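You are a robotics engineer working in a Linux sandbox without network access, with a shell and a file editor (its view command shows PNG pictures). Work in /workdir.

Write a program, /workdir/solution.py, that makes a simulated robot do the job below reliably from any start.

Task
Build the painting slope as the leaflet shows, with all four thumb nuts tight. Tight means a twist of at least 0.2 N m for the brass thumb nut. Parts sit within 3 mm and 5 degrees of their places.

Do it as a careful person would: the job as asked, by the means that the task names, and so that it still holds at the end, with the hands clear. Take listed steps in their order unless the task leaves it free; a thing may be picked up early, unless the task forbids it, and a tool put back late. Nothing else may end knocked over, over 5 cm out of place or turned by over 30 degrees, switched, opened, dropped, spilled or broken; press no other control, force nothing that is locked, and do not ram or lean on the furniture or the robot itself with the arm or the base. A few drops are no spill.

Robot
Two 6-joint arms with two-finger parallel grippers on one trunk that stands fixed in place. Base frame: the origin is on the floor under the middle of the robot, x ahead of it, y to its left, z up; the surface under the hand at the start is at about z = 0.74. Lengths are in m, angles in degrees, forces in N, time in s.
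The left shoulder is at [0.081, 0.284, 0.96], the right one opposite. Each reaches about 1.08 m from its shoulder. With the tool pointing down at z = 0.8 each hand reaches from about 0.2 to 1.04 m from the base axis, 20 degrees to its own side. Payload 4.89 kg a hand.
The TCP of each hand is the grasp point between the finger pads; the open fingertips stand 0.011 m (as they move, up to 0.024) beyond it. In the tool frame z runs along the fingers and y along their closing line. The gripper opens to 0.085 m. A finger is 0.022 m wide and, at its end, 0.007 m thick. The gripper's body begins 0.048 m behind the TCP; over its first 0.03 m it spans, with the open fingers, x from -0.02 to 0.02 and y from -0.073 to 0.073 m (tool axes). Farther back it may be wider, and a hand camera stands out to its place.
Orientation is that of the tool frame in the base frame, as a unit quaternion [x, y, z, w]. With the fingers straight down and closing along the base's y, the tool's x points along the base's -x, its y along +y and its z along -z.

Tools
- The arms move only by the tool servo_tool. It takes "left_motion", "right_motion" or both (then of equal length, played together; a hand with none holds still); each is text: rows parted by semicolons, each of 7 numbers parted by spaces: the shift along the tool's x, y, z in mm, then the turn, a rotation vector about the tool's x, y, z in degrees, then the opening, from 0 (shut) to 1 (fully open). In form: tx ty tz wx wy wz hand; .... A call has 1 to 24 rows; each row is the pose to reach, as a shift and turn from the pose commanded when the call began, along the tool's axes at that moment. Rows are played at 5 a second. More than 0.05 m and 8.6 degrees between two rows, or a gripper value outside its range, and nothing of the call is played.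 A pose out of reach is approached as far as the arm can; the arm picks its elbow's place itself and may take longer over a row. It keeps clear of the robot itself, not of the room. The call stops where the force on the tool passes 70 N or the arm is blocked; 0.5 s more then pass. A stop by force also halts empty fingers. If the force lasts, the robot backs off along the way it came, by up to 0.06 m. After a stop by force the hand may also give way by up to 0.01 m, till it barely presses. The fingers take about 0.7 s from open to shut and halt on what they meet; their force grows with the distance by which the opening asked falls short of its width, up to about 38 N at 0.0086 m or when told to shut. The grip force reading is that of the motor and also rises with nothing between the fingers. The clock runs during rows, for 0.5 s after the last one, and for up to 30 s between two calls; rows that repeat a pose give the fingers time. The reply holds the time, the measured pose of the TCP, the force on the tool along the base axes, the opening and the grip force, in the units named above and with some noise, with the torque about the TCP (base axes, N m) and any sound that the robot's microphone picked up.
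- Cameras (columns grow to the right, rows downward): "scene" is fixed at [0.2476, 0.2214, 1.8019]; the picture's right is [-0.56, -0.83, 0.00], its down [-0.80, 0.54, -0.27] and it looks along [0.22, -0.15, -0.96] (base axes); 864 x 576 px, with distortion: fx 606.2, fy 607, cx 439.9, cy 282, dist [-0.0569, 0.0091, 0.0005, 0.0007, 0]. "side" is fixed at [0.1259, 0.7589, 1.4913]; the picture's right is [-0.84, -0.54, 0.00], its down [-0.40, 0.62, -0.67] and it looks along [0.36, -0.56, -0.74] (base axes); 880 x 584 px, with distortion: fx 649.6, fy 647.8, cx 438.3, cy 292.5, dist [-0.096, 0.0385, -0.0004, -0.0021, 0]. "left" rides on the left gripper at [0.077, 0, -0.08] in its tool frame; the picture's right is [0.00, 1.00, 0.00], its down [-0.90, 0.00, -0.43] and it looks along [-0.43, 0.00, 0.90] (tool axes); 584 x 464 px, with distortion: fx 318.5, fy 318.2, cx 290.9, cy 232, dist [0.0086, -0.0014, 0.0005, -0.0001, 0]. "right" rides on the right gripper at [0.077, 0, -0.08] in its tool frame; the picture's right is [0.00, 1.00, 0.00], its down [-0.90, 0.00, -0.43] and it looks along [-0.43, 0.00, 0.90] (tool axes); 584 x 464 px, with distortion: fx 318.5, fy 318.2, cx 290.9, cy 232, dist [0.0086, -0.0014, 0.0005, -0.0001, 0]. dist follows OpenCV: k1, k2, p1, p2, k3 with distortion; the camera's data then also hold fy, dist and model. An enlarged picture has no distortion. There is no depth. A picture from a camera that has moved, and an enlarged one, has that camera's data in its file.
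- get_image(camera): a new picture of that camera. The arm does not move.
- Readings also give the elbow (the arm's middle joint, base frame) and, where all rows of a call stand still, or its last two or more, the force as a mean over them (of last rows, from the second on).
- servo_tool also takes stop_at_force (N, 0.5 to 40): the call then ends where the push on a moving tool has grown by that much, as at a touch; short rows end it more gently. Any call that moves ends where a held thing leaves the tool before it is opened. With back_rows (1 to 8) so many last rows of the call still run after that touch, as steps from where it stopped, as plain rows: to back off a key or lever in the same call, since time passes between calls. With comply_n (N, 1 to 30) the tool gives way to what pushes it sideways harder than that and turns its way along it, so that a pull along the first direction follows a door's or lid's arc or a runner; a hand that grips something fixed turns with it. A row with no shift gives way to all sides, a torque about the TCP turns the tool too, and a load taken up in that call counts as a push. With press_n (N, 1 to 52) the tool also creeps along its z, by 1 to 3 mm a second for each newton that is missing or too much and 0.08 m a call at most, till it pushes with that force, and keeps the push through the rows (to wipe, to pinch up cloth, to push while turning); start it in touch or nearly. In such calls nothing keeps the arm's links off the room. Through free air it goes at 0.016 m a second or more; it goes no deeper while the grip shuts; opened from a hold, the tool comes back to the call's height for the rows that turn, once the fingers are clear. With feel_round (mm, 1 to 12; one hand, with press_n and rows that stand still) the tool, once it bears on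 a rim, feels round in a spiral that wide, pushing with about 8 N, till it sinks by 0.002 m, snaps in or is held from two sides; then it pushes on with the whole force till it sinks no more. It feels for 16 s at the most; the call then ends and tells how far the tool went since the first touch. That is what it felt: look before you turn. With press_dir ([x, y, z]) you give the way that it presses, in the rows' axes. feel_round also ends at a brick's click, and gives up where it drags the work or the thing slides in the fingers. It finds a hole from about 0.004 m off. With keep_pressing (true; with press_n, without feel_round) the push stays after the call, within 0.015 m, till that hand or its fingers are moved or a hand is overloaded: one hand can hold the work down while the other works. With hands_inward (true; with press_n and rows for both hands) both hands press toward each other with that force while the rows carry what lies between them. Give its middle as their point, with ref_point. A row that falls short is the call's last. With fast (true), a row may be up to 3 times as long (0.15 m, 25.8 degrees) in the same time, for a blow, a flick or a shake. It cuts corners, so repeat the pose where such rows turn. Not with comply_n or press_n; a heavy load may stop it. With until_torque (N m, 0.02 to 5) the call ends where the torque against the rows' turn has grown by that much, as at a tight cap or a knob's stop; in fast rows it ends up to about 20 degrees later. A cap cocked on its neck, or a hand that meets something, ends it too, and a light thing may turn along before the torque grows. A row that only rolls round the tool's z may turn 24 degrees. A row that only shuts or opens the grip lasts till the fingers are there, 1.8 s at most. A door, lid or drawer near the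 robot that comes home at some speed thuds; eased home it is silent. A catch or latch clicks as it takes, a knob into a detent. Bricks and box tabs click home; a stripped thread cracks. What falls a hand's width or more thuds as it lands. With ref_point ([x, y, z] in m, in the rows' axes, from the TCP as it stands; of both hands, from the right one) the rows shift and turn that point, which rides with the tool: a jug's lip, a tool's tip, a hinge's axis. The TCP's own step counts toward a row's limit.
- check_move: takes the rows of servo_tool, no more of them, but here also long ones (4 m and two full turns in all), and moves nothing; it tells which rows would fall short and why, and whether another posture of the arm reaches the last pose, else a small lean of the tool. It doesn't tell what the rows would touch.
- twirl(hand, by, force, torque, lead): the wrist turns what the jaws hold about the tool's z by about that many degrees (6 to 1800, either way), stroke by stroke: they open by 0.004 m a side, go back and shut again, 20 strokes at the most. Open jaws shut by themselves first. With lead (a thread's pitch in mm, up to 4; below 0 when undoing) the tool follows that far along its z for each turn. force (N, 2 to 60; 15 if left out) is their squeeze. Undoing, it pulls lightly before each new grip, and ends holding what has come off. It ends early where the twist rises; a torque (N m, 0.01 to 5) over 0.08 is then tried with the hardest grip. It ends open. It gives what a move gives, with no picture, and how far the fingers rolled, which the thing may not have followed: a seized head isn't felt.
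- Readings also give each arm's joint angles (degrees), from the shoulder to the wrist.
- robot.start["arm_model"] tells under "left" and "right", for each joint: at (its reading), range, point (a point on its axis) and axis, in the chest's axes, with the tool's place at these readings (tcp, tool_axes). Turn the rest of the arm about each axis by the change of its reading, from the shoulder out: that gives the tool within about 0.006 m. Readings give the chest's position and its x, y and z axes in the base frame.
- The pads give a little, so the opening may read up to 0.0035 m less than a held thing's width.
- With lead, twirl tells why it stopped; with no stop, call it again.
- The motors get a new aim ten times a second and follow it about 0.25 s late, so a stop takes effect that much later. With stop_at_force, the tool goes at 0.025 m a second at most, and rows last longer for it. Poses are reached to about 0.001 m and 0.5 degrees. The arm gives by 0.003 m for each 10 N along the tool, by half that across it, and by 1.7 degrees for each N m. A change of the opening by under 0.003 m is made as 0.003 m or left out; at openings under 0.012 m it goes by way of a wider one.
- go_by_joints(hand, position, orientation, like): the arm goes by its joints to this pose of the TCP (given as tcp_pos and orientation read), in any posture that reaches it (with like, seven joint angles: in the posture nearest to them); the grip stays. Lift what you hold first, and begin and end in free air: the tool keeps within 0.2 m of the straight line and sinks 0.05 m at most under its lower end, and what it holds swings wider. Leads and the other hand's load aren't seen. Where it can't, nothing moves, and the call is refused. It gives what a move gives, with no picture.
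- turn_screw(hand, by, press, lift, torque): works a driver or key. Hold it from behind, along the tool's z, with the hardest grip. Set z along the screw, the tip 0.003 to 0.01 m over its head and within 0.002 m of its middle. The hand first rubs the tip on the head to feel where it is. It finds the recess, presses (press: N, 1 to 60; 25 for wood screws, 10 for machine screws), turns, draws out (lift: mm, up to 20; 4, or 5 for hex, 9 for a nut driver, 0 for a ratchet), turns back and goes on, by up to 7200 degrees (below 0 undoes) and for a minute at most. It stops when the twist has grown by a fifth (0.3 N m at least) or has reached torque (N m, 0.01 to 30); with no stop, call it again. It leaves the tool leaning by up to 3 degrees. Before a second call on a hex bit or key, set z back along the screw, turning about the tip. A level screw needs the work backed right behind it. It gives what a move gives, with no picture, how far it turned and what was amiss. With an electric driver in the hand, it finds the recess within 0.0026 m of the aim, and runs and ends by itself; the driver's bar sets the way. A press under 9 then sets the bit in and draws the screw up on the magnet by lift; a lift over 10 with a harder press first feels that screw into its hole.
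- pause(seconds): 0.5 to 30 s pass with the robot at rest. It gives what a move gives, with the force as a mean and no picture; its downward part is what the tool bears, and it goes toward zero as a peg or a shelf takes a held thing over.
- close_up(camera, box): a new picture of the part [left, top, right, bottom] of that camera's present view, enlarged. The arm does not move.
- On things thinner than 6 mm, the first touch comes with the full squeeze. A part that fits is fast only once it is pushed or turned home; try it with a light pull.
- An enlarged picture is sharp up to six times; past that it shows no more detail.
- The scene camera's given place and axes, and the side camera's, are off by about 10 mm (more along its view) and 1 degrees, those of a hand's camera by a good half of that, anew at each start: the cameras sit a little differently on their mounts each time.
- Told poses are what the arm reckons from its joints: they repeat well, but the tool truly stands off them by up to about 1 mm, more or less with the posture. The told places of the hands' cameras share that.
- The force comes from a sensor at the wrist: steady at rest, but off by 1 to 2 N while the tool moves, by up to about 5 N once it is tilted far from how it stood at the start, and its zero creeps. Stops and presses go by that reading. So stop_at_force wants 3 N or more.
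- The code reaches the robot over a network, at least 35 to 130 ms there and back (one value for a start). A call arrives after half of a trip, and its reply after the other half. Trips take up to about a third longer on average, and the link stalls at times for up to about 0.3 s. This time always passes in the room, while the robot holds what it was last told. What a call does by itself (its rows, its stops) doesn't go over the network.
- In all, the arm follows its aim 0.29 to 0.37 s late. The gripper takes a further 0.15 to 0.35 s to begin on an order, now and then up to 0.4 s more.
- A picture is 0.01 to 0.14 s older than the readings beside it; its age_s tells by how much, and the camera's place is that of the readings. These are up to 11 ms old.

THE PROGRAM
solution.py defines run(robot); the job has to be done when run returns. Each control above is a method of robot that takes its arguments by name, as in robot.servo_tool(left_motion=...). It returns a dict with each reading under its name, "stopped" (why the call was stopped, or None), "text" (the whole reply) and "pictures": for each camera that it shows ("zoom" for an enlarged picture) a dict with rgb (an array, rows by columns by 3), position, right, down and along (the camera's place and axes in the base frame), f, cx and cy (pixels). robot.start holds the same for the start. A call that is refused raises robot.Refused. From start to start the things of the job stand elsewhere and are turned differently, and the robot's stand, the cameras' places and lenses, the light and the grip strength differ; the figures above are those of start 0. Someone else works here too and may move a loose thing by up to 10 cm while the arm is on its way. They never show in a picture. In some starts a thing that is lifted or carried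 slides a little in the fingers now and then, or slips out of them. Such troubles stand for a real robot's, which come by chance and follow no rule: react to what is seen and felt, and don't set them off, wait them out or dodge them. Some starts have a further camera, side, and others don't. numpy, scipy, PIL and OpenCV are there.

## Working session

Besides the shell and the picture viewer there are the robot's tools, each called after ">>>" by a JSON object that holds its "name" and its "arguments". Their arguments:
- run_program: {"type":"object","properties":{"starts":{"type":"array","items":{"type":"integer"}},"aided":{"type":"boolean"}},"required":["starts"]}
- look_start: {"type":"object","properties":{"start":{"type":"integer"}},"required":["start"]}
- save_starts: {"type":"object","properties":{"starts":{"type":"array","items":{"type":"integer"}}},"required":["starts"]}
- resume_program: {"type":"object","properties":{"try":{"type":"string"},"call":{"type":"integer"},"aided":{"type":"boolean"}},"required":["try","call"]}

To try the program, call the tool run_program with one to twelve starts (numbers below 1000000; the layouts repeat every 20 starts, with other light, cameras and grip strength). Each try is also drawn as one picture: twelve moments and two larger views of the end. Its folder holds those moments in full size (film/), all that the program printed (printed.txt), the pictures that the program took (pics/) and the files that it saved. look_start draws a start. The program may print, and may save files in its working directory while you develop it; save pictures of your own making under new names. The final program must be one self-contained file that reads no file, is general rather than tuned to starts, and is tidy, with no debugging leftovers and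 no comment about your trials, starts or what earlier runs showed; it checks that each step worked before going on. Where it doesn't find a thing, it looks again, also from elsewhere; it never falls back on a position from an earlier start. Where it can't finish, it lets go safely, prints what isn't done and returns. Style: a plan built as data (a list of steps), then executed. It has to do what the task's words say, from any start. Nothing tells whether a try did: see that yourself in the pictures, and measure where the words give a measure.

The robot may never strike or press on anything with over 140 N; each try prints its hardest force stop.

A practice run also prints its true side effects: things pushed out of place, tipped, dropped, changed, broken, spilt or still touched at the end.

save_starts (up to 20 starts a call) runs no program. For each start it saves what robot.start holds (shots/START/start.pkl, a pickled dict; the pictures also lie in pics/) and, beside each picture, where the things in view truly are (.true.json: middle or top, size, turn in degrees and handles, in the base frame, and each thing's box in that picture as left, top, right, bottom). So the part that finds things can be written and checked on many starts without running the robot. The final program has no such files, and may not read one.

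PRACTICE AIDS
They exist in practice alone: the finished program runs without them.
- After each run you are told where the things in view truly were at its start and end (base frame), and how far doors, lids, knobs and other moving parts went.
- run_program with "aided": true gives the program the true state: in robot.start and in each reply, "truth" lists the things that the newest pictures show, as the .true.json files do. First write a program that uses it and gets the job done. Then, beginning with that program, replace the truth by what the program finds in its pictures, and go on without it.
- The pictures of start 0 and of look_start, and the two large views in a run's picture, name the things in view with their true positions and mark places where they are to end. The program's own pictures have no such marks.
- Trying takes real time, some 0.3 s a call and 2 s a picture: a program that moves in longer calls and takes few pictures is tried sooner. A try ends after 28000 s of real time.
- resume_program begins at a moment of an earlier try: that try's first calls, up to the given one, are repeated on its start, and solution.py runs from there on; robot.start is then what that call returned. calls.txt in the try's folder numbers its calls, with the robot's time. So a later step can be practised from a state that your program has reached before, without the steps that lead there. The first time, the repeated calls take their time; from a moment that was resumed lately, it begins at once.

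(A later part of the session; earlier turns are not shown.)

>>> {"name": "run_program", "arguments": {"starts": [321,323,324,326,327,329,333,335,338], "aided": true}}

```text
start 321: the program ran to its end; ended at 1706 s after 692 calls; force stops 0; side effects: none; picture: runs/030_start321/film.png
truly, at the start (base frame, m): slope base middle [0.706, 0.096, 0.758], turned 18.0 degrees; sloping cheek middle [0.664, -0.065, 0.793], turned -89.0 degrees; sloping cheek middle [0.665, -0.12, 0.793], turned -89.0 degrees; notched tie bar middle [0.666, -0.17, 0.761], turned 1.0 degrees; beech slat middle [0.649, 0.272, 0.753], turned 1.0 degrees; beech slat middle [0.648, 0.321, 0.753], turned 1.0 degrees; beech slat middle [0.475, 0.314, 0.753], turned -83.0 degrees; beech slat middle [0.646, 0.419, 0.753], turned 1.0 degrees; beech slat middle [0.59, 0.502, 0.749], turned 1.0 degrees; thick ledge middle [0.526, 0.107, 0.761], turned -89.0 degrees; thin rail middle [0.473, 0.03, 0.755], turned -87.0 degrees; brass thumb nut middle [0.517, -0.228, 0.756], turned 91.0 degrees; brass thumb nut middle [0.446, -0.258, 0.752], turned -112.0 degrees; brass thumb nut middle [0.618, -0.231, 0.756], turned 105.0 degrees; brass thumb nut middle [0.737, -0.251, 0.756], turned 45.0 degrees; clear pane middle [0.647, -0.545, 0.777], turned -90.0 degrees
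truly, at the end (base frame, m): slope base middle [0.705, 0.093, 0.758], turned 18.0 degrees; sloping cheek middle [0.79, 0.121, 0.8], turned -162.0 degrees; sloping cheek middle [0.619, 0.065, 0.8], turned -162.0 degrees; notched tie bar middle [0.709, 0.08, 0.789], turned 18.0 degrees; beech slat middle [0.712, 0.07, 0.812], turned 18.0 degrees; beech slat middle [0.72, 0.045, 0.819], turned 18.0 degrees; beech slat middle [0.704, 0.095, 0.805], turned 18.0 degrees; beech slat middle [0.695, 0.119, 0.798], turned 18.0 degrees; beech slat middle [0.687, 0.144, 0.791], turned 18.0 degrees; thick ledge middle [0.678, 0.171, 0.795], turned 18.0 degrees; thin rail middle [0.73, 0.016, 0.825], turned 18.0 degrees; brass thumb nut middle [0.593, 0.143, 0.814], turned 136.0 degrees; brass thumb nut middle [0.446, -0.26, 0.751], turned -120.0 degrees; brass thumb nut middle [0.619, -0.234, 0.756], turned 105.0 degrees; brass thumb nut middle [0.739, -0.254, 0.756], turned 45.0 degrees; grey drawing board middle [0.622, 0.111, 0.748], turned -89.0 degrees

start 323: the program ran to its end; ended at 1856 s after 758 calls; force stops 0; side effects: none; picture: runs/030_start323/film.png
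truly, at the start (base frame, m): slope base middle [0.604, 0.018, 0.758], turned 9.0 degrees; sloping cheek middle [0.55, -0.17, 0.793], turned -90.0 degrees; sloping cheek middle [0.55, -0.225, 0.793], turned -90.0 degrees; notched tie bar middle [0.55, -0.275, 0.761], turned 0.0 degrees; beech slat middle [0.54, 0.168, 0.753], turned 0.0 degrees; beech slat middle [0.54, 0.217, 0.753], turned 0.0 degrees; beech slat middle [0.54, 0.266, 0.753], turned 0.0 degrees; beech slat middle [0.54, 0.315, 0.753], turned 0.0 degrees; beech slat middle [0.542, 0.426, 0.744], turned -11.0 degrees; thick ledge middle [0.415, 0.005, 0.761], turned -90.0 degrees; thin rail middle [0.362, 0.005, 0.755], turned -90.0 degrees; brass thumb nut middle [0.4, -0.33, 0.756], turned 90.0 degrees; brass thumb nut middle [0.681, -0.347, 0.756], turned 20.0 degrees; brass thumb nut middle [0.533, -0.358, 0.756], turned 125.0 degrees; brass thumb nut middle [0.63, -0.315, 0.756], turned 65.0 degrees; grey drawing board middle [0.51, 0.01, 0.748], turned -90.0 degrees
truly, at the end (base frame, m): slope base middle [0.604, 0.018, 0.758], turned 9.0 degrees; sloping cheek middle [0.515, 0.004, 0.8], turned -172.0 degrees; sloping cheek middle [0.693, 0.032, 0.8], turned -171.0 degrees; notched tie bar middle [0.606, 0.005, 0.789], turned 9.0 degrees; beech slat middle [0.603, 0.02, 0.805], turned 9.0 degrees; beech slat middle [0.608, -0.006, 0.812], turned 9.0 degrees; beech slat middle [0.599, 0.046, 0.798], turned 9.0 degrees; beech slat middle [0.596, 0.072, 0.791], turned 9.0 degrees; beech slat middle [0.612, -0.032, 0.819], turned 9.0 degrees; thick ledge middle [0.591, 0.099, 0.795], turned 9.0 degrees; thin rail middle [0.616, -0.063, 0.825], turned -171.0 degrees; brass thumb nut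 middle [0.503, 0.085, 0.814], turned 104.0 degrees; brass thumb nut middle [0.681, -0.347, 0.756], turned 20.0 degrees; brass thumb nut middle [0.533, -0.358, 0.756], turned 124.0 degrees; brass thumb nut middle [0.63, -0.315, 0.756], turned 65.0 degrees; grey drawing board middle [0.51, 0.01, 0.748], turned -90.0 degrees

start 324: the program ran to its end; ended at 1646 s after 685 calls; force stops 0; side effects: none; picture: runs/030_start324/film.png
truly, at the start (base frame, m): slope base middle [0.615, -0.045, 0.758], turned -90.0 degrees; sloping cheek middle [0.6, -0.22, 0.793], turned -90.0 degrees; sloping cheek middle [0.6, -0.275, 0.793], turned -90.0 degrees; notched tie bar middle [0.6, -0.325, 0.761], turned 0.0 degrees; beech slat middle [0.59, 0.118, 0.753], turned 0.0 degrees; beech slat middle [0.59, 0.167, 0.753], turned 0.0 degrees; beech slat middle [0.59, 0.216, 0.753], turned 0.0 degrees; beech slat middle [0.59, 0.265, 0.753], turned 0.0 degrees; beech slat middle [0.59, 0.314, 0.753], turned 0.0 degrees; thick ledge middle [0.465, -0.045, 0.761], turned -90.0 degrees; thin rail middle [0.399, -0.198, 0.755], turned -99.0 degrees; brass thumb nut middle [0.45, -0.38, 0.756], turned 90.0 degrees; brass thumb nut middle [0.459, -0.261, 0.756], turned 3.0 degrees; brass thumb nut middle [0.569, -0.396, 0.756], turned -93.0 degrees; brass thumb nut middle [0.692, -0.384, 0.756], turned 82.0 degrees; grey drawing board middle [0.56, -0.04, 0.748], turned -90.0 degrees
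truly, at the end (base frame, m): slope base middle [0.615, -0.045, 0.758], turned -90.0 degrees; sloping cheek middle [0.615, -0.135, 0.8], turned -90.0 degrees; sloping cheek middle [0.615, 0.045, 0.8], turned -90.0 degrees; notched tie bar middle [0.628, -0.045, 0.789], turned 90.0 degrees; beech slat middle [0.561, -0.045, 0.791], turned -90.0 degrees; beech slat middle [0.587, -0.045, 0.798], turned 90.0 degrees; beech slat middle [0.613, -0.045, 0.805], turned -90.0 degrees; beech slat middle [0.639, -0.045, 0.812], turned -90.0 degrees; beech slat middle [0.666, -0.045, 0.819], turned -90.0 degrees; thick ledge middle [0.532, -0.045, 0.795], turned -90.0 degrees; thin rail middle [0.697, -0.045, 0.825], turned -90.0 degrees; brass thumb nut middle [0.533, -0.135, 0.814], turned 127.0 degrees; brass thumb nut middle [0.459, -0.261, 0.756], turned 3.0 degrees; brass thumb nut middle [0.569, -0.396, 0.756], turned -93.0 degrees; brass thumb nut middle [0.692, -0.384, 0.756], turned 82.0 degrees; grey drawing board middle [0.56, -0.04, 0.748], turned -90.0 degrees

start 326: the program ran to its end; ended at 2071 s after 868 calls; force stops 0; side effects: none; picture: runs/030_start326/film.png
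truly, at the start (base frame, m): slope base middle [0.571, -0.002, 0.758], turned -175.0 degrees; sloping cheek middle [0.548, -0.172, 0.793], turned -88.0 degrees; sloping cheek middle [0.549, -0.227, 0.793], turned -88.0 degrees; notched tie bar middle [0.551, -0.277, 0.761], turned 2.0 degrees; beech slat middle [0.528, 0.165, 0.753], turned 2.0 degrees; beech slat middle [0.527, 0.214, 0.753], turned 2.0 degrees; beech slat middle [0.473, 0.255, 0.753], turned 177.0 degrees; beech slat middle [0.524, 0.312, 0.753], turned 2.0 degrees; beech slat middle [0.522, 0.361, 0.753], turned 2.0 degrees; thick ledge middle [0.408, -0.001, 0.761], turned -88.0 degrees; thin rail middle [0.355, -0.003, 0.755], turned -88.0 degrees; brass thumb nut middle [0.402, -0.337, 0.756], turned 92.0 degrees; brass thumb nut middle [0.68, -0.365, 0.756], turned -52.0 degrees; brass thumb nut middle [0.511, -0.332, 0.756], turned 12.0 degrees; brass thumb nut middle [0.38, -0.255, 0.756], turned -125.0 degrees; grey drawing board middle [0.502, 0.006, 0.748], turned -88.0 degrees
truly, at the end (base frame, m): slope base middle [0.571, -0.003, 0.758], turned -175.0 degrees; sloping cheek middle [0.481, -0.01, 0.8], turned -175.0 degrees; sloping cheek middle [0.66, 0.005, 0.8], turned -175.0 degrees; notched tie bar middle [0.572, -0.016, 0.789], turned -175.0 degrees; beech slat middle [0.568, 0.025, 0.798], turned 5.0 degrees; beech slat middle [0.57, -0.001, 0.805], turned 5.0 degrees; beech slat middle [0.572, -0.027, 0.812], turned -175.0 degrees; beech slat middle [0.574, -0.053, 0.819], turned 5.0 degrees; beech slat middle [0.566, 0.051, 0.791], turned 5.0 degrees; thick ledge middle [0.564, 0.079, 0.795], turned -175.0 degrees; thin rail middle [0.577, -0.084, 0.825], turned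 -175.0 degrees; brass thumb nut middle [0.474, 0.072, 0.814], turned 174.0 degrees; brass thumb nut middle [0.68, -0.366, 0.756], turned -52.0 degrees; brass thumb nut middle [0.512, -0.344, 0.756], turned 29.0 degrees; brass thumb nut middle [0.38, -0.256, 0.756], turned -125.0 degrees; grey drawing board middle [0.502, 0.005, 0.748], turned -88.0 degrees

start 327: the program ran to its end; ended at 1590 s after 673 calls; force stops 0; side effects: none; picture: runs/030_start327/film.png
truly, at the start (base frame, m): slope base middle [0.752, -0.018, 0.757], turned 93.0 degrees; sloping cheek middle [0.65, -0.17, 0.793], turned -90.0 degrees; sloping cheek middle [0.65, -0.225, 0.793], turned -90.0 degrees; notched tie bar middle [0.65, -0.275, 0.761], turned 0.0 degrees; beech slat middle [0.64, 0.168, 0.753], turned 0.0 degrees; beech slat middle [0.64, 0.217, 0.753], turned 0.0 degrees; beech slat middle [0.64, 0.266, 0.753], turned 0.0 degrees; beech slat middle [0.64, 0.315, 0.753], turned 0.0 degrees; beech slat middle [0.64, 0.364, 0.753], turned 0.0 degrees; thick ledge middle [0.512, 0.022, 0.761], turned 84.0 degrees; thin rail middle [0.462, 0.005, 0.755], turned -90.0 degrees; brass thumb nut middle [0.5, -0.33, 0.756], turned 90.0 degrees; brass thumb nut middle [0.743, -0.329, 0.756], turned 27.0 degrees; brass thumb nut middle [0.605, -0.368, 0.756], turned 0.0 degrees; brass thumb nut middle [0.795, -0.318, 0.749], turned 89.0 degrees; grey drawing board middle [0.61, 0.01, 0.748], turned -90.0 degrees
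truly, at the end (base frame, m): slope base middle [0.754, -0.018, 0.757], turned 94.0 degrees; sloping cheek middle [0.76, -0.108, 0.799], turned -86.0 degrees; sloping cheek middle [0.75, 0.072, 0.799], turned -87.0 degrees; notched tie bar middle [0.768, -0.017, 0.787], turned -87.0 degrees; beech slat middle [0.701, -0.022, 0.791], turned -87.0 degrees; beech slat middle [0.753, -0.019, 0.804], turned -87.0 degrees; beech slat middle [0.78, -0.017, 0.811], turned -87.0 degrees; beech slat middle [0.806, -0.015, 0.817], turned -87.0 degrees; beech slat middle [0.727, -0.02, 0.797], turned -87.0 degrees; thick ledge middle [0.673, -0.023, 0.795], turned -86.0 degrees; thin rail middle [0.837, -0.013, 0.822], turned 94.0 degrees; brass thumb nut middle [0.679, -0.113, 0.814], turned 135.0 degrees; brass thumb nut middle [0.742, -0.33, 0.756], turned 27.0 degrees; brass thumb nut middle [0.604, -0.368, 0.756], turned 0.0 degrees; brass thumb nut middle [0.794, -0.318, 0.749], turned 89.0 degrees; grey drawing board middle [0.609, 0.01, 0.748], turned -90.0 degrees

start 329: the program ran to its end; ended at 1623 s after 639 calls; force stops 0; side effects: none; picture: runs/030_start329/film.png
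truly, at the start (base frame, m): slope base middle [0.565, 0.105, 0.758], turned -90.0 degrees; sloping cheek middle [0.55, -0.07, 0.793], turned -90.0 degrees; sloping cheek middle [0.55, -0.125, 0.793], turned -90.0 degrees; notched tie bar middle [0.695, -0.177, 0.752], turned -91.0 degrees; beech slat middle [0.54, 0.268, 0.753], turned 0.0 degrees; beech slat middle [0.54, 0.317, 0.753], turned 0.0 degrees; beech slat middle [0.54, 0.366, 0.753], turned 0.0 degrees; beech slat middle [0.628, 0.514, 0.744], turned 4.0 degrees; beech slat middle [0.54, 0.464, 0.753], turned 0.0 degrees; thick ledge middle [0.415, 0.105, 0.761], turned -90.0 degrees; thin rail middle [0.342, 0.18, 0.755], turned 88.0 degrees; brass thumb nut middle [0.4, -0.23, 0.756], turned 90.0 degrees; brass thumb nut middle [0.458, -0.164, 0.756], turned 90.0 degrees; brass thumb nut middle [0.528, -0.267, 0.756], turned -141.0 degrees; brass thumb nut middle [0.339, -0.201, 0.756], turned 128.0 degrees; leaflet middle [0.819, 0.194, 0.873], turned -87.0 degrees
truly, at the end (base frame, m): slope base middle [0.559, 0.103, 0.758], turned -91.0 degrees; sloping cheek middle [0.561, 0.193, 0.8], turned -91.0 degrees; sloping cheek middle [0.558, 0.013, 0.8], turned -91.0 degrees; notched tie bar middle [0.572, 0.102, 0.789], turned -91.0 degrees; beech slat middle [0.557, 0.102, 0.805], turned -91.0 degrees; beech slat middle [0.584, 0.102, 0.812], turned -91.0 degrees; beech slat middle [0.531, 0.103, 0.798], turned -91.0 degrees; beech slat middle [0.505, 0.103, 0.791], turned 89.0 degrees; beech slat middle [0.61, 0.101, 0.819], turned -91.0 degrees; thick ledge middle [0.477, 0.104, 0.795], turned -91.0 degrees; thin rail middle [0.641, 0.101, 0.825], turned -91.0 degrees; brass thumb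 nut middle [0.476, 0.015, 0.814], turned 113.0 degrees; brass thumb nut middle [0.458, -0.163, 0.756], turned 90.0 degrees; brass thumb nut middle [0.528, -0.266, 0.756], turned -141.0 degrees; brass thumb nut middle [0.36, -0.005, 0.756], turned -15.0 degrees; grey drawing board middle [0.51, 0.111, 0.748], turned -90.0 degrees

start 333: the program ran to its end; ended at 1848 s after 835 calls; force stops 0; side effects: none; picture: runs/030_start333/film.png
truly, at the start (base frame, m): slope base middle [0.659, -0.057, 0.758], turned 20.0 degrees; sloping cheek middle [0.6, -0.22, 0.793], turned -90.0 degrees; sloping cheek middle [0.6, -0.275, 0.793], turned -90.0 degrees; notched tie bar middle [0.6, -0.325, 0.761], turned 0.0 degrees; beech slat middle [0.59, 0.118, 0.753], turned 0.0 degrees; beech slat middle [0.664, 0.359, 0.744], turned -179.0 degrees; beech slat middle [0.498, 0.2, 0.753], turned -5.0 degrees; beech slat middle [0.59, 0.265, 0.753], turned 0.0 degrees; beech slat middle [0.59, 0.314, 0.753], turned 0.0 degrees; thick ledge middle [0.465, -0.045, 0.761], turned -90.0 degrees; thin rail middle [0.412, -0.045, 0.755], turned -90.0 degrees; brass thumb nut middle [0.45, -0.38, 0.756], turned 90.0 degrees; brass thumb nut middle [0.678, -0.429, 0.749], turned 19.0 degrees; brass thumb nut middle [0.568, -0.394, 0.756], turned -62.0 degrees; brass thumb nut middle [0.694, -0.37, 0.756], turned 69.0 degrees; clear pane middle [0.555, -0.695, 0.777], turned -90.0 degrees
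truly, at the end (base frame, m): slope base middle [0.661, -0.057, 0.758], turned 20.0 degrees; sloping cheek middle [0.576, -0.087, 0.801], turned -160.0 degrees; sloping cheek middle [0.746, -0.027, 0.8], turned -160.0 degrees; notched tie bar middle [0.665, -0.069, 0.789], turned 20.0 degrees; beech slat middle [0.66, -0.055, 0.805], turned 20.0 degrees; beech slat middle [0.651, -0.03, 0.798], turned -160.0 degrees; beech slat middle [0.678, -0.105, 0.819], turned 20.0 degrees; beech slat middle [0.669, -0.08, 0.812], turned 20.0 degrees; beech slat middle [0.606, 0.056, 0.753], turned 18.0 degrees; thick ledge middle [0.465, -0.045, 0.761], turned -90.0 degrees; thin rail middle [0.412, -0.045, 0.755], turned -90.0 degrees; brass thumb nut middle [0.45, -0.38, 0.756], turned 90.0 degrees; brass thumb nut middle [0.678, -0.429, 0.749], turned 19.0 degrees; brass thumb nut middle [0.568, -0.394, 0.756], turned -62.0 degrees; brass thumb nut middle [0.694, -0.37, 0.756], turned 69.0 degrees; clear pane middle [0.555, -0.695, 0.777], turned -90.0 degrees

start 335: the program ran to its end; ended at 1763 s after 714 calls; force stops 0; side effects: none; picture: runs/030_start335/film.png
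truly, at the start (base frame, m): slope base middle [0.621, 0.057, 0.758], turned -90.0 degrees; sloping cheek middle [0.607, -0.118, 0.793], turned -90.0 degrees; sloping cheek middle [0.607, -0.173, 0.793], turned -90.0 degrees; notched tie bar middle [0.372, -0.331, 0.745], turned 95.0 degrees; beech slat middle [0.595, 0.22, 0.753], turned 0.0 degrees; beech slat middle [0.594, 0.269, 0.753], turned 0.0 degrees; beech slat middle [0.594, 0.318, 0.753], turned 0.0 degrees; beech slat middle [0.594, 0.367, 0.753], turned 0.0 degrees; beech slat middle [0.594, 0.416, 0.753], turned 0.0 degrees; thick ledge middle [0.471, 0.056, 0.761], turned -90.0 degrees; thin rail middle [0.418, 0.056, 0.755], turned -90.0 degrees; brass thumb nut middle [0.458, -0.279, 0.756], turned 90.0 degrees; brass thumb nut middle [0.522, -0.253, 0.756], turned 136.0 degrees; brass thumb nut middle [0.588, -0.278, 0.756], turned 90.0 degrees; brass thumb nut middle [0.63, -0.212, 0.756], turned -163.0 degrees; grey drawing board middle [0.566, 0.062, 0.748], turned -90.0 degrees
truly, at the end (base frame, m): slope base middle [0.62, 0.062, 0.758], turned -90.0 degrees; sloping cheek middle [0.62, 0.152, 0.8], turned -91.0 degrees; sloping cheek middle [0.619, -0.028, 0.8], turned -90.0 degrees; notched tie bar middle [0.633, 0.062, 0.789], turned -90.0 degrees; beech slat middle [0.618, 0.062, 0.805], turned -90.0 degrees; beech slat middle [0.644, 0.062, 0.812], turned -90.0 degrees; beech slat middle [0.565, 0.062, 0.791], turned -90.0 degrees; beech slat middle [0.67, 0.062, 0.819], turned -90.0 degrees; beech slat middle [0.592, 0.062, 0.798], turned -90.0 degrees; thick ledge middle [0.537, 0.063, 0.795], turned -90.0 degrees; thin rail middle [0.701, 0.061, 0.825], turned -90.0 degrees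; brass thumb nut middle [0.527, -0.174, 0.756], turned -22.0 degrees; brass thumb nut middle [0.537, -0.027, 0.814], turned 160.0 degrees; brass thumb nut middle [0.588, -0.278, 0.756], turned 90.0 degrees; brass thumb nut middle [0.63, -0.211, 0.756], turned -163.0 degrees; grey drawing board middle [0.566, 0.062, 0.748], turned -90.0 degrees

start 338: the program ran to its end; ended at 1585 s after 643 calls; force stops 0; side effects: none; picture: runs/030_start338/film.png
truly, at the start (base frame, m): slope base middle [0.665, -0.045, 0.758], turned -90.0 degrees; sloping cheek middle [0.65, -0.22, 0.793], turned -90.0 degrees; sloping cheek middle [0.65, -0.275, 0.793], turned -90.0 degrees; notched tie bar middle [0.65, -0.325, 0.761], turned 0.0 degrees; beech slat middle [0.64, 0.118, 0.753], turned 0.0 degrees; beech slat middle [0.64, 0.167, 0.753], turned 0.0 degrees; beech slat middle [0.64, 0.216, 0.753], turned 0.0 degrees; beech slat middle [0.64, 0.265, 0.753], turned 0.0 degrees; beech slat middle [0.579, 0.33, 0.753], turned -166.0 degrees; thick ledge middle [0.515, -0.045, 0.761], turned -90.0 degrees; thin rail middle [0.455, 0.031, 0.755], turned 99.0 degrees; brass thumb nut middle [0.5, -0.38, 0.756], turned 90.0 degrees; brass thumb nut middle [0.425, -0.236, 0.75], turned -83.0 degrees; brass thumb nut middle [0.63, -0.38, 0.756], turned 90.0 degrees; brass thumb nut middle [0.647, -0.43, 0.753], turned 174.0 degrees; grey drawing board middle [0.61, -0.04, 0.748], turned -90.0 degrees
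truly, at the end (base frame, m): slope base middle [0.665, -0.045, 0.758], turned -90.0 degrees; sloping cheek middle [0.665, -0.135, 0.8], turned -90.0 degrees; sloping cheek middle [0.665, 0.045, 0.8], turned -90.0 degrees; notched tie bar middle [0.679, -0.045, 0.789], turned 90.0 degrees; beech slat middle [0.637, -0.045, 0.798], turned -90.0 degrees; beech slat middle [0.611, -0.045, 0.791], turned -90.0 degrees; beech slat middle [0.663, -0.045, 0.805], turned -90.0 degrees; beech slat middle [0.69, -0.045, 0.812], turned -90.0 degrees; beech slat middle [0.716, -0.045, 0.819], turned -90.0 degrees; thick ledge middle [0.584, -0.045, 0.795], turned -90.0 degrees; thin rail middle [0.747, -0.045, 0.825], turned 90.0 degrees; brass thumb nut middle [0.583, -0.134, 0.814], turned 141.0 degrees; brass thumb nut middle [0.425, -0.235, 0.749], turned -87.0 degrees; brass thumb nut middle [0.63, -0.38, 0.756], turned 90.0 degrees; brass thumb nut middle [0.647, -0.43, 0.753], turned 174.0 degrees; grey drawing board middle [0.61, -0.04, 0.748], turned -90.0 degrees
```

```bash
cd /workdir; cat src/a_geometry.py; cat src/e_plan.py
```

```text
"""Builds the painting slope: cheeks, tie bar, slats, rails and thumb nuts, in the leaflet's order.

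Lengths are in mm and angles in degrees; a pose is a 4 x 4 matrix in the robot's base frame.
Parts are found in overview pictures, measured by fitting their edges in hand camera pictures,
set in under force stops, and checked in their places before the next step begins.
"""
import contextlib
import functools
import itertools
import re
from dataclasses import dataclass

import cv2
import numpy as np
from scipy.spatial import ConvexHull, cKDTree
from scipy.spatial.transform import Rotation

inv, norm = np.linalg.inv, np.linalg.norm
X, Y, Z = np.eye(3)


# ---------------------------------------------------------------- poses

def pose(rotation=None, position=(0, 0, 0)):
    matrix = np.eye(4)
    matrix[:3, 3] = position
    if rotation is not None:
        matrix[:3, :3] = rotation
    return matrix


def shift(x=0.0, y=0.0, z=0.0):
    return pose(None, (x, y, z))


def spin(axis, degrees):
    return pose(Rotation.from_rotvec(np.asarray(axis) * degrees, degrees=True).as_matrix())


def from_twist(twist):
    """The pose that is a shift (three numbers) and a rotation vector (three more) away."""
    return pose(Rotation.from_rotvec(twist[3:], degrees=True).as_matrix(), twist[:3])


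def to_twist(matrix):
    return np.r_[matrix[:3, 3], Rotation.from_matrix(matrix[:3, :3]).as_rotvec(degrees=True)]


def apart(a, b):
    """Distance and angle between two poses."""
    twist = to_twist(inv(a) @ b)
    return norm(twist[:3]), norm(twist[3:])


def alike(a, b, limit):
    return max(apart(a, b)) < limit


def apply(matrix, points):
    return np.asarray(points, float) @ matrix[:3, :3].T + matrix[:3, 3]


def unit(vectors):
    return vectors / np.maximum(norm(vectors, axis=-1, keepdims=True), 1e-9)


def heading(vector):
    return np.degrees(np.arctan2(vector[1], vector[0]))


def angle(a, b):
    return np.degrees(np.arccos(np.clip(unit(a) @ unit(b), -1, 1)))


def frame(x_axis, z_axis, position=(0, 0, 0)):
    """The pose with this z axis and its x axis as near to x_axis as that allows."""
    z_axis = unit(np.asarray(z_axis, float))
    y_axis = unit(np.cross(z_axis, x_axis))
    return pose(np.c_[np.cross(y_axis, z_axis), y_axis, z_axis], position)


def circle(centre, axis, radius, count):
    across = frame(X if abs(axis[0]) < 0.9 else Y, axis)[:3, :2].T
    turns = np.linspace(0, 2 * np.pi, count, endpoint=False)
    return centre + radius * np.c_[np.cos(turns), np.sin(turns)] @ across


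def corners(xs, ys, zs):
    return np.array(list(itertools.product(xs, ys, zs)), float)


# ---------------------------------------------------------------- shapes

class Shape:
    """A rigid thing: edges and round posts to look for, and the convex solids that it fills."""

    def __init__(self, name=""):
        self.name = name
        self.points = self.tangents = self.corners = np.zeros((0, 3))
        self.marks = np.zeros(0, bool)
        self.posts, self.solids = [], []

    def trace(self, points, tangents, mark=False):
        self.points = np.r_[self.points, points]
        self.tangents = np.r_[self.tangents, np.broadcast_to(tangents, points.shape)]
        self.marks = np.r_[self.marks, np.full(len(points), mark)]

    def edge(self, a, b, mark=False):
        a, b = np.array(a, float), np.array(b, float)
        length = norm(b - a)
        if length > 4:
            places = np.linspace(1.8, length - 1.8, int(3 + length / 6))
            self.trace(a + np.outer(places, unit(b - a)), unit(b - a), mark)

    def outline(self, points, mark=False):
        for a, b in zip(points, np.roll(points, -1, axis=0)):
            self.edge(a, b, mark)

    def ring(self, centre, axis, radius, mark=False):
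        points = circle(np.array(centre, float), axis, radius, int(10 + 2.5 * radius))
        self.trace(points, unit(np.cross(axis, points - centre)), mark)

    def solid(self, points):
        points = np.array(points, float)
        self.corners = np.r_[self.corners, points]
        self.solids.append(np.unique(ConvexHull(points).equations.round(5), axis=0))

    def plate(self, profile, thickness, pieces=None):
        """A profile in x and z, drawn out along y; pieces are its convex parts."""
        faces = [[(x, side * thickness / 2, z) for x, z in profile] for side in (-1, 1)]
        for face in faces:
            self.outline(face)
        for a, b in zip(*faces):
            self.edge(a, b)
        for piece in pieces or [profile]:
            self.solid([(x, side * thickness / 2, z) for x, z in piece for side in (-1, 1)])

    def post(self, foot, axis, length, radius):
        foot = np.array(foot, float)
        self.posts.append((foot, axis, length, radius))
        self.solid(np.r_[circle(foot, axis, radius, 10),
                         circle(foot + axis * length, axis, radius, 10)])

    def add(self, other, place):
        """Takes in another shape that stands at this place."""
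        turned = place[:3, :3].T
        self.points = np.r_[self.points, apply(place, other.points)]
        self.tangents = np.r_[self.tangents, other.tangents @ turned]
        self.marks = np.r_[self.marks, other.marks]
        self.corners = np.r_[self.corners, apply(place, other.corners)]
        self.posts += [(apply(place, foot), axis @ turned, *size) for foot, axis, *size in other.posts]
        self.solids += [planes @ inv(place) for planes in other.solids]

    @property
    def surface(self):
        return np.r_[self.points, self.corners]

    @property
    def middle(self):
        return (self.corners.min(axis=0) + self.corners.max(axis=0)) / 2

    def inner(self):
        """Points at random a little under the surface."""
        points = np.random.default_rng(0).uniform(self.corners.min(axis=0), self.corners.max(axis=0), (20000, 3))
        depths = -self.clearance(points)
        return points[(depths > 1.5) & (depths < 5)][:200]

    def edges_from(self, eye):
        """Points, tangents and marks of all edges, with the posts' outlines as seen from eye."""
        points, tangents = [self.points], [self.tangents]
        for foot, axis, length, radius in self.posts:
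            toward = eye - foot - axis * ((eye - foot) @ axis)
            lean = radius / max(norm(toward), radius)
            places = np.linspace(1, length - 1.5, int(3 + length / 4))
            if lean < 0.4:
                for side in (-1, 1):
                    out = lean * unit(toward) + side * np.sqrt(1 - lean ** 2) * np.cross(axis, unit(toward))
                    points.append(foot + radius * out + np.outer(places, axis))
                    tangents.append(np.tile(axis, (len(places), 1)))
        points, tangents = np.concatenate(points), np.concatenate(tangents)
        return points, tangents, np.r_[self.marks, np.zeros(len(points) - len(self.marks), bool)]

    def hides(self, eye, points, grow=-0.15):
        """Which of the points the solids hide from eye."""
        hidden = np.zeros(len(points), bool)
        for planes in self.solids:
            outside = planes[:, :3] @ eye + planes[:, 3] - grow
            rate = (points - eye) @ planes[:, :3].T
            crossing = -outside / np.where(abs(rate) < 1e-9, 1e-9, rate)
            enters = np.where(rate < 0, crossing, 0).max(axis=1)
            leaves = np.where(rate >= 0, crossing, 1).min(axis=1)
            hidden |= enters < np.minimum(leaves, 1)
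        return hidden

    def clearance(self, points):
        """How far each point is outside the solids, at least; below zero inside."""
        return np.min([(points @ planes[:, :3].T + planes[:, 3]).max(axis=1)
                       for planes in self.solids], axis=0)


def rectangle(left, right, low, high):
    return [(left, low), (right, low), (right, high), (left, high)]


SLOPE = 15.0
SPAN = 90.0                      # from the middle of a bar to each cheek
BAR_END = 115.0
TENON_X, TENON_LENGTH = 55.0, 11.0
LOW_SEAT, SLOPE_END, CHEEK_END = 16.0, 68.0, 96.0
NOTCH_X, NOTCH_FLOOR = 13.15, 21.8
PEG_XS, PEG_LENGTH = 26.27 * np.arange(-2, 3), 7.7
STUD_X = 82.0
PEG_AXIS = spin(Y, -SLOPE)[:3, 2]


def cheek_height(x):
    return LOW_SEAT + (np.clip(x, -SLOPE_END, SLOPE_END) + SLOPE_END) * np.tan(np.radians(SLOPE))


STUD_TOPS = {-STUD_X: LOW_SEAT + 36.5, STUD_X: cheek_height(STUD_X) + 24.5}


def base_shape():
    """Origin in the middle of the top face, x up the slope."""
    shape = Shape("base")
    shape.plate(rectangle(-105, 105, -18, 0), 240)
    for x, y, z in corners((-TENON_X, TENON_X), (-SPAN, SPAN), (0,)):
        shape.outline([(x + a, y + b, z) for a, b in rectangle(-15.3, 15.3, -5.3, 5.3)], mark=True)
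    return shape


def cheek_shape():
    """Origin in the middle of the underside, x toward the high end."""
    shape = Shape("cheek")
    left, right = NOTCH_X - 5.3, NOTCH_X + 5.3
    top = {x: (x, cheek_height(x)) for x in (-CHEEK_END, -SLOPE_END, left, right, SLOPE_END, CHEEK_END)}
    shape.plate([(-CHEEK_END, 0), (CHEEK_END, 0), top[CHEEK_END], top[SLOPE_END], top[right],
                 (right, NOTCH_FLOOR), (left, NOTCH_FLOOR), top[left], top[-SLOPE_END], top[-CHEEK_END]], 14,
                [rectangle(-CHEEK_END, CHEEK_END, 0, LOW_SEAT), rectangle(left - 1, right + 1, 0, NOTCH_FLOOR),
                 [(-SLOPE_END, 0), (left, 0), top[left], top[-SLOPE_END]],
                 [(right, 0), (CHEEK_END, 0), top[CHEEK_END], top[SLOPE_END], top[right]]])
    for x in (-TENON_X, TENON_X):
        shape.plate(rectangle(x - 15, x + 15, -TENON_LENGTH, 0), 10)
    for x in PEG_XS:
        foot = np.array([x, 0, cheek_height(x)])
        shape.post(foot, PEG_AXIS, PEG_LENGTH, 2.92)
        shape.ring(foot, PEG_AXIS, 2.92)
        shape.ring(foot + PEG_AXIS * (PEG_LENGTH - 0.8), PEG_AXIS, 2.92, mark=True)
    for x, stud_top in STUD_TOPS.items():
        shape.post((x, 0, cheek_height(x)), Z, stud_top - cheek_height(x), 2.92)
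        shape.ring((x, 0, stud_top - 0.8), Z, 2.92)
    return shape


def tie_shape():
    """Origin in the middle, x along it, the notches open toward -z."""
    shape = Shape("tie bar")
    inner, outer = SPAN - 7.3, SPAN + 7.3
    half = [(inner, -12), (inner, 0), (outer, 0), (outer, -12), (BAR_END, -12), (BAR_END, 12)]
    shape.plate(half + [(-x, z) for x, z in half[::-1]], 10,
                [rectangle(-BAR_END, BAR_END, 0, 12), rectangle(-inner, inner, -12, 12),
                 rectangle(outer, BAR_END, -12, 12), rectangle(-BAR_END, -outer, -12, 12)])
    return shape


def bar_shape(name, width, thickness, hole):
    """Origin in the middle, x along it, the holes along z."""
    shape = Shape(name)
    shape.plate(rectangle(-BAR_END, BAR_END, -thickness / 2, thickness / 2), width)
    for centre in corners((-SPAN, SPAN), (0,), (-thickness / 2, thickness / 2)):
        shape.ring(centre, Z, hole / 2, mark=True)
    return shape


def nut_shape():
    """Origin in the middle of the knurled wheel, the boss toward -z."""
    shape = Shape("nut")
    shape.post((0, 0, -5), Z, 10, 12.8)
    shape.post((0, 0, -9), Z, 4, 8)
    for z, radius in ((5, 12.3), (-4.55, 12.7), (-9, 8)):
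        shape.ring((0, 0, z), Z, radius)
    for z in (5, -9):
        shape.ring((0, 0, z), Z, 3.25, mark=True)
    return shape


def plate_shape(name, profile, length):
    shape = Shape(name)
    shape.plate(profile, length)
    return shape


BASE, CHEEK, TIE, NUT = base_shape(), cheek_shape(), tie_shape(), nut_shape()
SLAT = bar_shape("slat", 20, 9, 6.8)
RAIL = bar_shape("thin rail", 24, 12, 7.0)
LEDGE = bar_shape("thick ledge", 24, 24, 7.0)
MAT = plate_shape("mat", rectangle(-175, 175, -9, 0), 760)
LEAFLET = plate_shape("leaflet", [(0, 0), (193, 0), (96.5, 265)], 420)


def symmetries(shape):
    """The turns after which a part is the same as before."""
    if shape is NUT:
        return [spin(Z, turn) for turn in range(0, 360, 15)]
    return [np.eye(4), spin(Z, 180), spin(X, 180), spin(Y, 180)][:{CHEEK: 1, TIE: 2}.get(shape, 4)]


def fingertip(gap):
    """How far the fingertips stand beyond the TCP: they swing on parallel links."""
    return np.sqrt(57.5 ** 2 - (gap / 2 - 5.7) ** 2) - 33.0


def finger_shape(gap):
    """The fingers and their links in the tool frame, when they are this far apart."""
    shape = Shape("fingers")
    face, tip = gap / 2, fingertip(gap)
    for side in (-1, 1):
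        flip = np.array([1, side, 1])
        shape.solid(corners((-11, 11), (face, face + 7), (tip - 37.5, tip)) * flip)
        shape.solid(np.r_[corners((-7.5, 7.5), (face + 6, face + 13), (tip - 6,)),
                          corners((-7.5, 7.5), (face + 6, face + 16), (tip - 10, tip - 38))] * flip)
        shape.solid(corners((-14, 14), (face + 1.5, face + 31), (tip - 57, tip - 39)) * flip)
        shape.solid(np.r_[corners((-19.5, 19.5), (face + 1.5, face + 13), (tip - 39, tip - 50)),
                          corners((-19.5, 19.5), (5, 20), (-80,))] * flip)
        shape.solid(np.r_[corners((-14, 14), (face + 20, face + 31), (tip - 46,)),
                          corners((-14, 14), (30, face + 38), (-80,))] * flip)
    return shape


@functools.cache
def hand_shape(gap):
    """The fingers with the gripper's body, its camera and the wrist."""
    shape = finger_shape(gap)
    shape.solid(np.r_[corners((-20, 20), (-45, 45), (-48,)), corners((-38, 38), (-45, 45), (-80, -150))])
    shape.solid(corners((55, 100), (-22, 22), (-72, -130)))
    shape.solid(corners((-70, -35), (-25, 25), (-80, -130)))
    shape.post((0, 0, -150), -Z, 150, 55)
    return shape
from d_find import *  # build: drop


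# ---------------------------------------------------------------- the plan

@dataclass(eq=False)
class Step:
    name: str
    shape: Shape
    seat: np.ndarray         # where the part ends, in the base's frame
    entry: float             # how far above its seat it first meets its counterpart,
    guided: float            # how far above it is surely led by that,
    lowest: float = -1.0     # and how far down the fingers take it


ACROSS = spin(Z, 90)
RAIL_TOPS = {-STUD_X: LOW_SEAT + 24, STUD_X: cheek_height(STUD_X) + 12}

PLAN = [
    *(Step(f"cheek {n}", CHEEK, shift(y=y), TENON_LENGTH, 8.5) for n, y in enumerate((SPAN, -SPAN), 1)),
    Step("tie bar", TIE, shift(NOTCH_X, 0, NOTCH_FLOOR) @ ACROSS, 30, 9),
    *(Step(f"slat {n}", SLAT, shift(x, 0, cheek_height(x)) @ spin(Y, -SLOPE) @ shift(z=4.5) @ ACROSS,
           PEG_LENGTH, 5.7, -1 if n == 1 else 4.3) for n, x in enumerate(PEG_XS[::-1], 1)),
    Step("thin rail", RAIL, shift(STUD_X, 0, RAIL_TOPS[STUD_X] - 6) @ ACROSS, 24.5, 21),
    Step("thick ledge", LEDGE, shift(-STUD_X, 0, RAIL_TOPS[-STUD_X] - 12) @ ACROSS, 36.5, 33),
    *(Step(f"thumb nut {n}", NUT, shift(x, y, RAIL_TOPS[x] + 9), 12.5, 9.5, 5)
      for n, (x, y) in enumerate(itertools.product((-STUD_X, STUD_X), (-SPAN, SPAN)), 1)),
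]
NUT_TORQUES = (0.27, 0.27, 0.27, 0.24, 0.22, 0.22)       # N m, asked for in turn: a weak grip gives less


def assembly(steps):
    shape = base_shape()
    for step in steps:
        shape.add(step.shape, step.seat)
    return shape


def covers(upper, lower):
    """Whether the part of one step keeps that of an earlier step from coming off."""
    return (PLAN.index(upper) > PLAN.index(lower)
            and distance(Thing(upper.shape, upper.seat), Thing(lower.shape, shift(z=8) @ lower.seat)) < -0.5)


# ---------------------------------------------------------------- ways to hold a part

@dataclass
class Hold:
    tool: np.ndarray         # in the part's frame
    width: float             # of the part between the fingers
    cost: float
    final: bool = False      # whether the part can be set in from it


GRIPS = {                        # from above: width, height of the fingertips, places along the part
    CHEEK: (14, 9, (20, 0, 40)), TIE: (10, -4, (-28, -10, -45, 10, 30)), NUT: (26, -4, (0,)),
    SLAT: (20, 0.5, (-10, -35, 15, 40)), RAIL: (24, 0.5, (-10, -35, 15, 40)), LEDGE: (24, 0, (-10, -35, 15, 40)),
}
REGRASP_COST = 600
DETOUR_COST = 900                # of a grasp after which the part has to be laid down or passed on


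def final_holds(shape):
    width, tips, places = GRIPS[shape]
    for (rank, place), flip in itertools.product(enumerate(places), (0, 180) if shape is CHEEK else (0,)):
        yield Hold(shift(place, 0, tips + fingertip(width)) @ spin(Z, flip) @ DOWN, width, 100 * rank, True)


def side_holds(shape):
    """Holds across a long part from all round it, for one that lies on its side or leans."""
    places = PEG_XS[:4] - 2 if shape is CHEEK else (0, 25, -25, 50, -50, 72, -72, 106, -106)
    best_place = 0 if shape in (SLAT, RAIL) else 50       # the others need room for a second hand
    for place, face, slant in itertools.product(places, range(0, 360, 90), (0, 10, -10, 20, -20)):
        roll = spin(X, face + slant)
        section = apply(inv(roll), shape.surface[abs(shape.surface[:, 0] - place) < 11])
        (_, left, low), (_, right, high) = section.min(axis=0), section.max(axis=0)
        if right - left < 60:
            for rank, depth in enumerate(np.minimum(high - low, 16) * np.array([0.85, 0.7, 0.55])):
                tool = roll @ shift(place, (left + right) / 2, high - depth + fingertip(right - left))
                for flip in (0, 180):
                    yield Hold(tool @ spin(Z, flip) @ DOWN, right - left,
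                               REGRASP_COST + 2 * abs(abs(place) - best_place) + 15 * abs(slant) + 60 * rank)


def leaning_holds():
    """Holds across a nut's wheel at a slant to its axis, for one that is not upright."""
    for lean, aside, depth in itertools.product(range(-165, 180, 15), (0, 5, -5), (4, 1.5)):
        yield Hold(spin(Y, lean) @ shift(aside, 0, fingertip(26) - depth) @ DOWN, 26,
                   REGRASP_COST + 8 * abs(lean) + 400 * (abs(lean) > 150) + 8 * abs(aside) - 20 * depth)


@functools.cache
def holds(shape):
    spare = [Hold(turn @ hold.tool, hold.width, hold.cost) for hold in leaning_holds()
             for turn in symmetries(NUT)] if shape is NUT else list(side_holds(shape))
    return [Hold(turn @ hold.tool, hold.width, hold.cost, True)
            for hold in final_holds(shape) for turn in symmetries(shape)] + spare


def squared(shape, held, gap):
    """The pose in the tool frame to which the flat fingers have turned a part; None if the gap fits none."""
    def section(part):
        points = apply(part, shape.surface)
        return points[abs(points[:, 0]) < 11 + 10 * (shape is NUT)]

    normals = [unit(np.cross(held[:3, 2], np.cross(Y, held[:3, 2]))) if shape is NUT else held[:3, 1], held[:3, 2]]
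    if len(section(held)):
        pivot = section(held).mean(axis=0)
        for normal in sorted(normals, key=lambda normal: -abs(normal[1])):
            turn = pose(Rotation.align_vectors([Y], [normal * np.copysign(1, normal[1])])[0].as_matrix())
            part = shift(*pivot) @ turn @ shift(*-pivot) @ held
            sides = section(part)[:, 1]
            if -4.5 < gap - np.ptp(sides) < 2.5:
                return shift(y=-(sides.min() + sides.max()) / 2) @ part


def tilt(tool):
    return angle(tool[:3, 2], -Z)


def gripper(tool, gap):
    return Thing(hand_shape(round(gap)), tool)


def misfit(step, pose_in_base):
    """The twist from the step's seat to a part, leaving out turns that change nothing."""
    if step.shape is NUT:
        local = inv(step.seat) @ pose_in_base
        return np.r_[local[:3, 3], angle(local[:3, 2], Z), 0, 0]
    return min((to_twist(inv(step.seat) @ pose_in_base @ turn) for turn in symmetries(step.shape)),
               key=lambda twist: norm(twist[3:]))


# ---------------------------------------------------------------- the table

class Scene:
    """What is known of the things on the table. The work is the base with all that is built on it."""

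    def __init__(self):
        self.work = self.mat = self.leaflet = self.table = None
        self.done, self.loose = [], []
        self.complete = False     # whether the last search found all loose parts
        self.clutter = np.zeros((0, 3))

    def things(self, but=None):
        return [thing for thing in (self.work, self.leaflet, *self.loose) if thing and thing is not but]

    def set_done(self, steps):
        self.done, self.work.shape = steps, assembly(steps)

    def to_do(self):
        return [step for step in PLAN if step not in self.done]

    def seat(self, step):
        return self.work.pose @ step.seat

    def seat_of(self, thing):
        return next((step for step in self.to_do() if self.at_seat(step, thing)), None)

    def misfit(self, step, part_pose):
        return misfit(step, inv(self.work.pose) @ part_pose)

    def height(self, movers):
        """How far the lowest of the movers is above the mat or the table."""
        points = np.concatenate([mover.surface for mover in movers])
        return (points[:, 2] - (ground(self.mat, points, 1) if self.mat else TABLE)).min()

    def clear(self, movers, margin, but=None, more=()):
        return all(distance(mover, thing) > margin for thing in (*self.things(but), *more) for mover in movers)

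    def cluttered(self, mover, margin):
        near = self.clutter[norm(self.clutter - mover.pose[:3, 3], axis=1) < 140]
        return len(near) > 0 and (mover.clearance(near) < margin).sum() > 2

    def in_the_way(self, thing, step):
        """Whether a loose thing lies where the step's part and the fingers have to pass."""
        part = [self.seat(step) @ shift(z=rise) for rise in range(0, 90, 8)]
        hold = next(final_holds(step.shape))
        movers = [Thing(step.shape, place) for place in part] + [gripper(part[1] @ hold.tool, hold.width + 8)]
        return any(distance(mover, thing) < 1.5 for mover in movers)

    def aloft(self, thing):
        return thing.surface[:, 2].max() > TABLE + 27 and distance(thing, self.work) < 3

    def buried(self, thing):
        """Whether another loose thing lies on this one."""
        lifted, lowered = (Thing(thing.shape, shift(z=rise) @ thing.pose) for rise in (5, -5))
        return any(distance(lifted, other) < min(distance(lowered, other) - 3, 0)
                   for other in self.loose if other is not thing)

    def at_seat(self, step, thing):
        """Whether the thing is the step's part and has begun to go in."""
        off = self.misfit(step, thing.pose) if thing.shape is step.shape else np.full(6, 99)
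        return norm(off[:2]) < 3 and off[2] < step.entry + 2 and norm(off[3:]) < 13

    def is_home(self, step, thing):
        off = self.misfit(step, thing.pose)
        highest, clamped = off[2] + SPAN * np.radians(abs(off[4])), step.shape in (RAIL, LEDGE, NUT)
        return (norm(off[:2]) < 2 and highest < (2.6 if clamped else 1.8)
                and norm(off[3:]) < (7 if step.shape is NUT else 4))

    def fit_seated(self, step, views):
        """Fits the step's part at its seat, where it was last seen, and at heights where it may be stuck."""
        others = [thing for thing in self.things() if not self.at_seat(step, thing)]
        guesses = [thing.pose for thing in self.loose if self.at_seat(step, thing)]
        best = Fit(self.seat(step))
        for guess in [best.pose, *guesses, *(best.pose @ shift(z=rise) for rise in np.arange(4, step.entry + 3, 4))]:
            found = fit(step.shape, guess, views, (0.7, 0.7, 2, 1.5, 1.5, 0.5), others)
            best = found if found.score > best.score + 0.05 else best
            if best.score > 0.8:
                break
        return best

    def find_fixtures(self, survey):
        """Finds the work, the mat and the leaflet; returns whether the work is there."""
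        self.leaflet = find_fixture(survey, LEAFLET_PATTERN, (10, 15, 1, 0.1, 0.1, 2))[0] or self.leaflet
        self.mat = find_fixture(survey, MAT_PATTERN, (2, 2, 2, 0.1, 0.1, 0.3))[0] or self.mat
        self.table = self.mat and survey.table_top(self.mat)
        base, score = find_fixture(survey, BASE_PATTERN, (3, 3, 4, 1, 1, 1))
        if not self.done:
            self.work = Thing(BASE, base.pose) if score > 0.3 else None
            return bool(self.work and self.mat)
        guesses = [self.work.pose] + ([base.pose, base.pose @ spin(Z, 180)] if base else [])
        found = max((fit(self.work.shape, guess, survey.views, (3, 3, 2, 0.5, 0.5, 1)) for guess in guesses),
                    key=lambda result: result.score)
        note("work found", found.score, to_twist(inv(self.work.pose) @ found.pose))  # build: drop
        if found.score > 0.4:
            self.work.pose = found.pose
        return found.score > 0.4

    def stays(self, step, views):
        """Whether a part that was set in is still home, as far as it can be seen."""
        blockers = [Thing(assembly(other for other in self.done if other is not step), self.work.pose), *self.loose]
        part = Thing(step.shape, self.seat(step))
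        views = best_views(part, views, blockers, 4)
        found = fit(step.shape, part.pose, views, (0.5, 0.5, 0.5, 0.5, 0.3, 0.3), blockers)
        note("  stays", step.name, found.score, found.count)  # build: drop
        return found.score > 0.55 or found.count < 60

    def find_loose(self, views, seed):
        """Finds the parts that are not built in: at their seats, where they were, or anywhere."""
        self.loose = [thing for thing in self.loose if not self.seat_of(thing)]
        for step in PLAN[:max(map(PLAN.index, self.done), default=-1) + 2]:
            if step not in self.done:
                found = self.fit_seated(step, best_views(Thing(step.shape, self.seat(step)), views, self.things(), 4))
                self.loose[:0] = [Thing(step.shape, found.pose)] * bool(found.score > 0.65)
        wanted = [step.shape for step in self.to_do()]
        for thing in list(self.loose):
            others = self.things(thing)
            found, merit = appraise(thing, best_views(thing, views, others), others, self.mat)
            if thing.shape in wanted and (self.seat_of(thing) or merit > SURE and not thing.doubted):
                wanted.remove(thing.shape)
                thing.pose = found.pose
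            else:
                self.loose.remove(thing)
        survey = Survey(views, seed, [self.mat, *self.things()], self.table)
        for thing in self.things():
            survey.carve(thing)
        parts = find_parts(survey, wanted, self.things(), self.mat)
        self.loose += [thing for thing, _ in parts]
        self.complete = sum(merit > GOOD for _, merit in parts) == len(wanted)
        self.clutter = survey.clutter()
        for thing in self.loose: note("  loose", thing.shape.name, thing.middle, angle(thing.pose[:3, 2], Z), heading(thing.pose[:3, 0]))  # build: drop

    def take_stock(self, views, seed):
        """Finds the loose parts, and takes back the steps whose parts have come off."""
        self.find_loose(views, seed)
        seen = [step for step in self.done if self.stays(step, views)]
        staying = [step for step in self.done if step in seen or any(covers(other, step) for other in seen)]
        if staying != self.done:
            self.set_done(staying)
            self.find_loose(views, seed)
```

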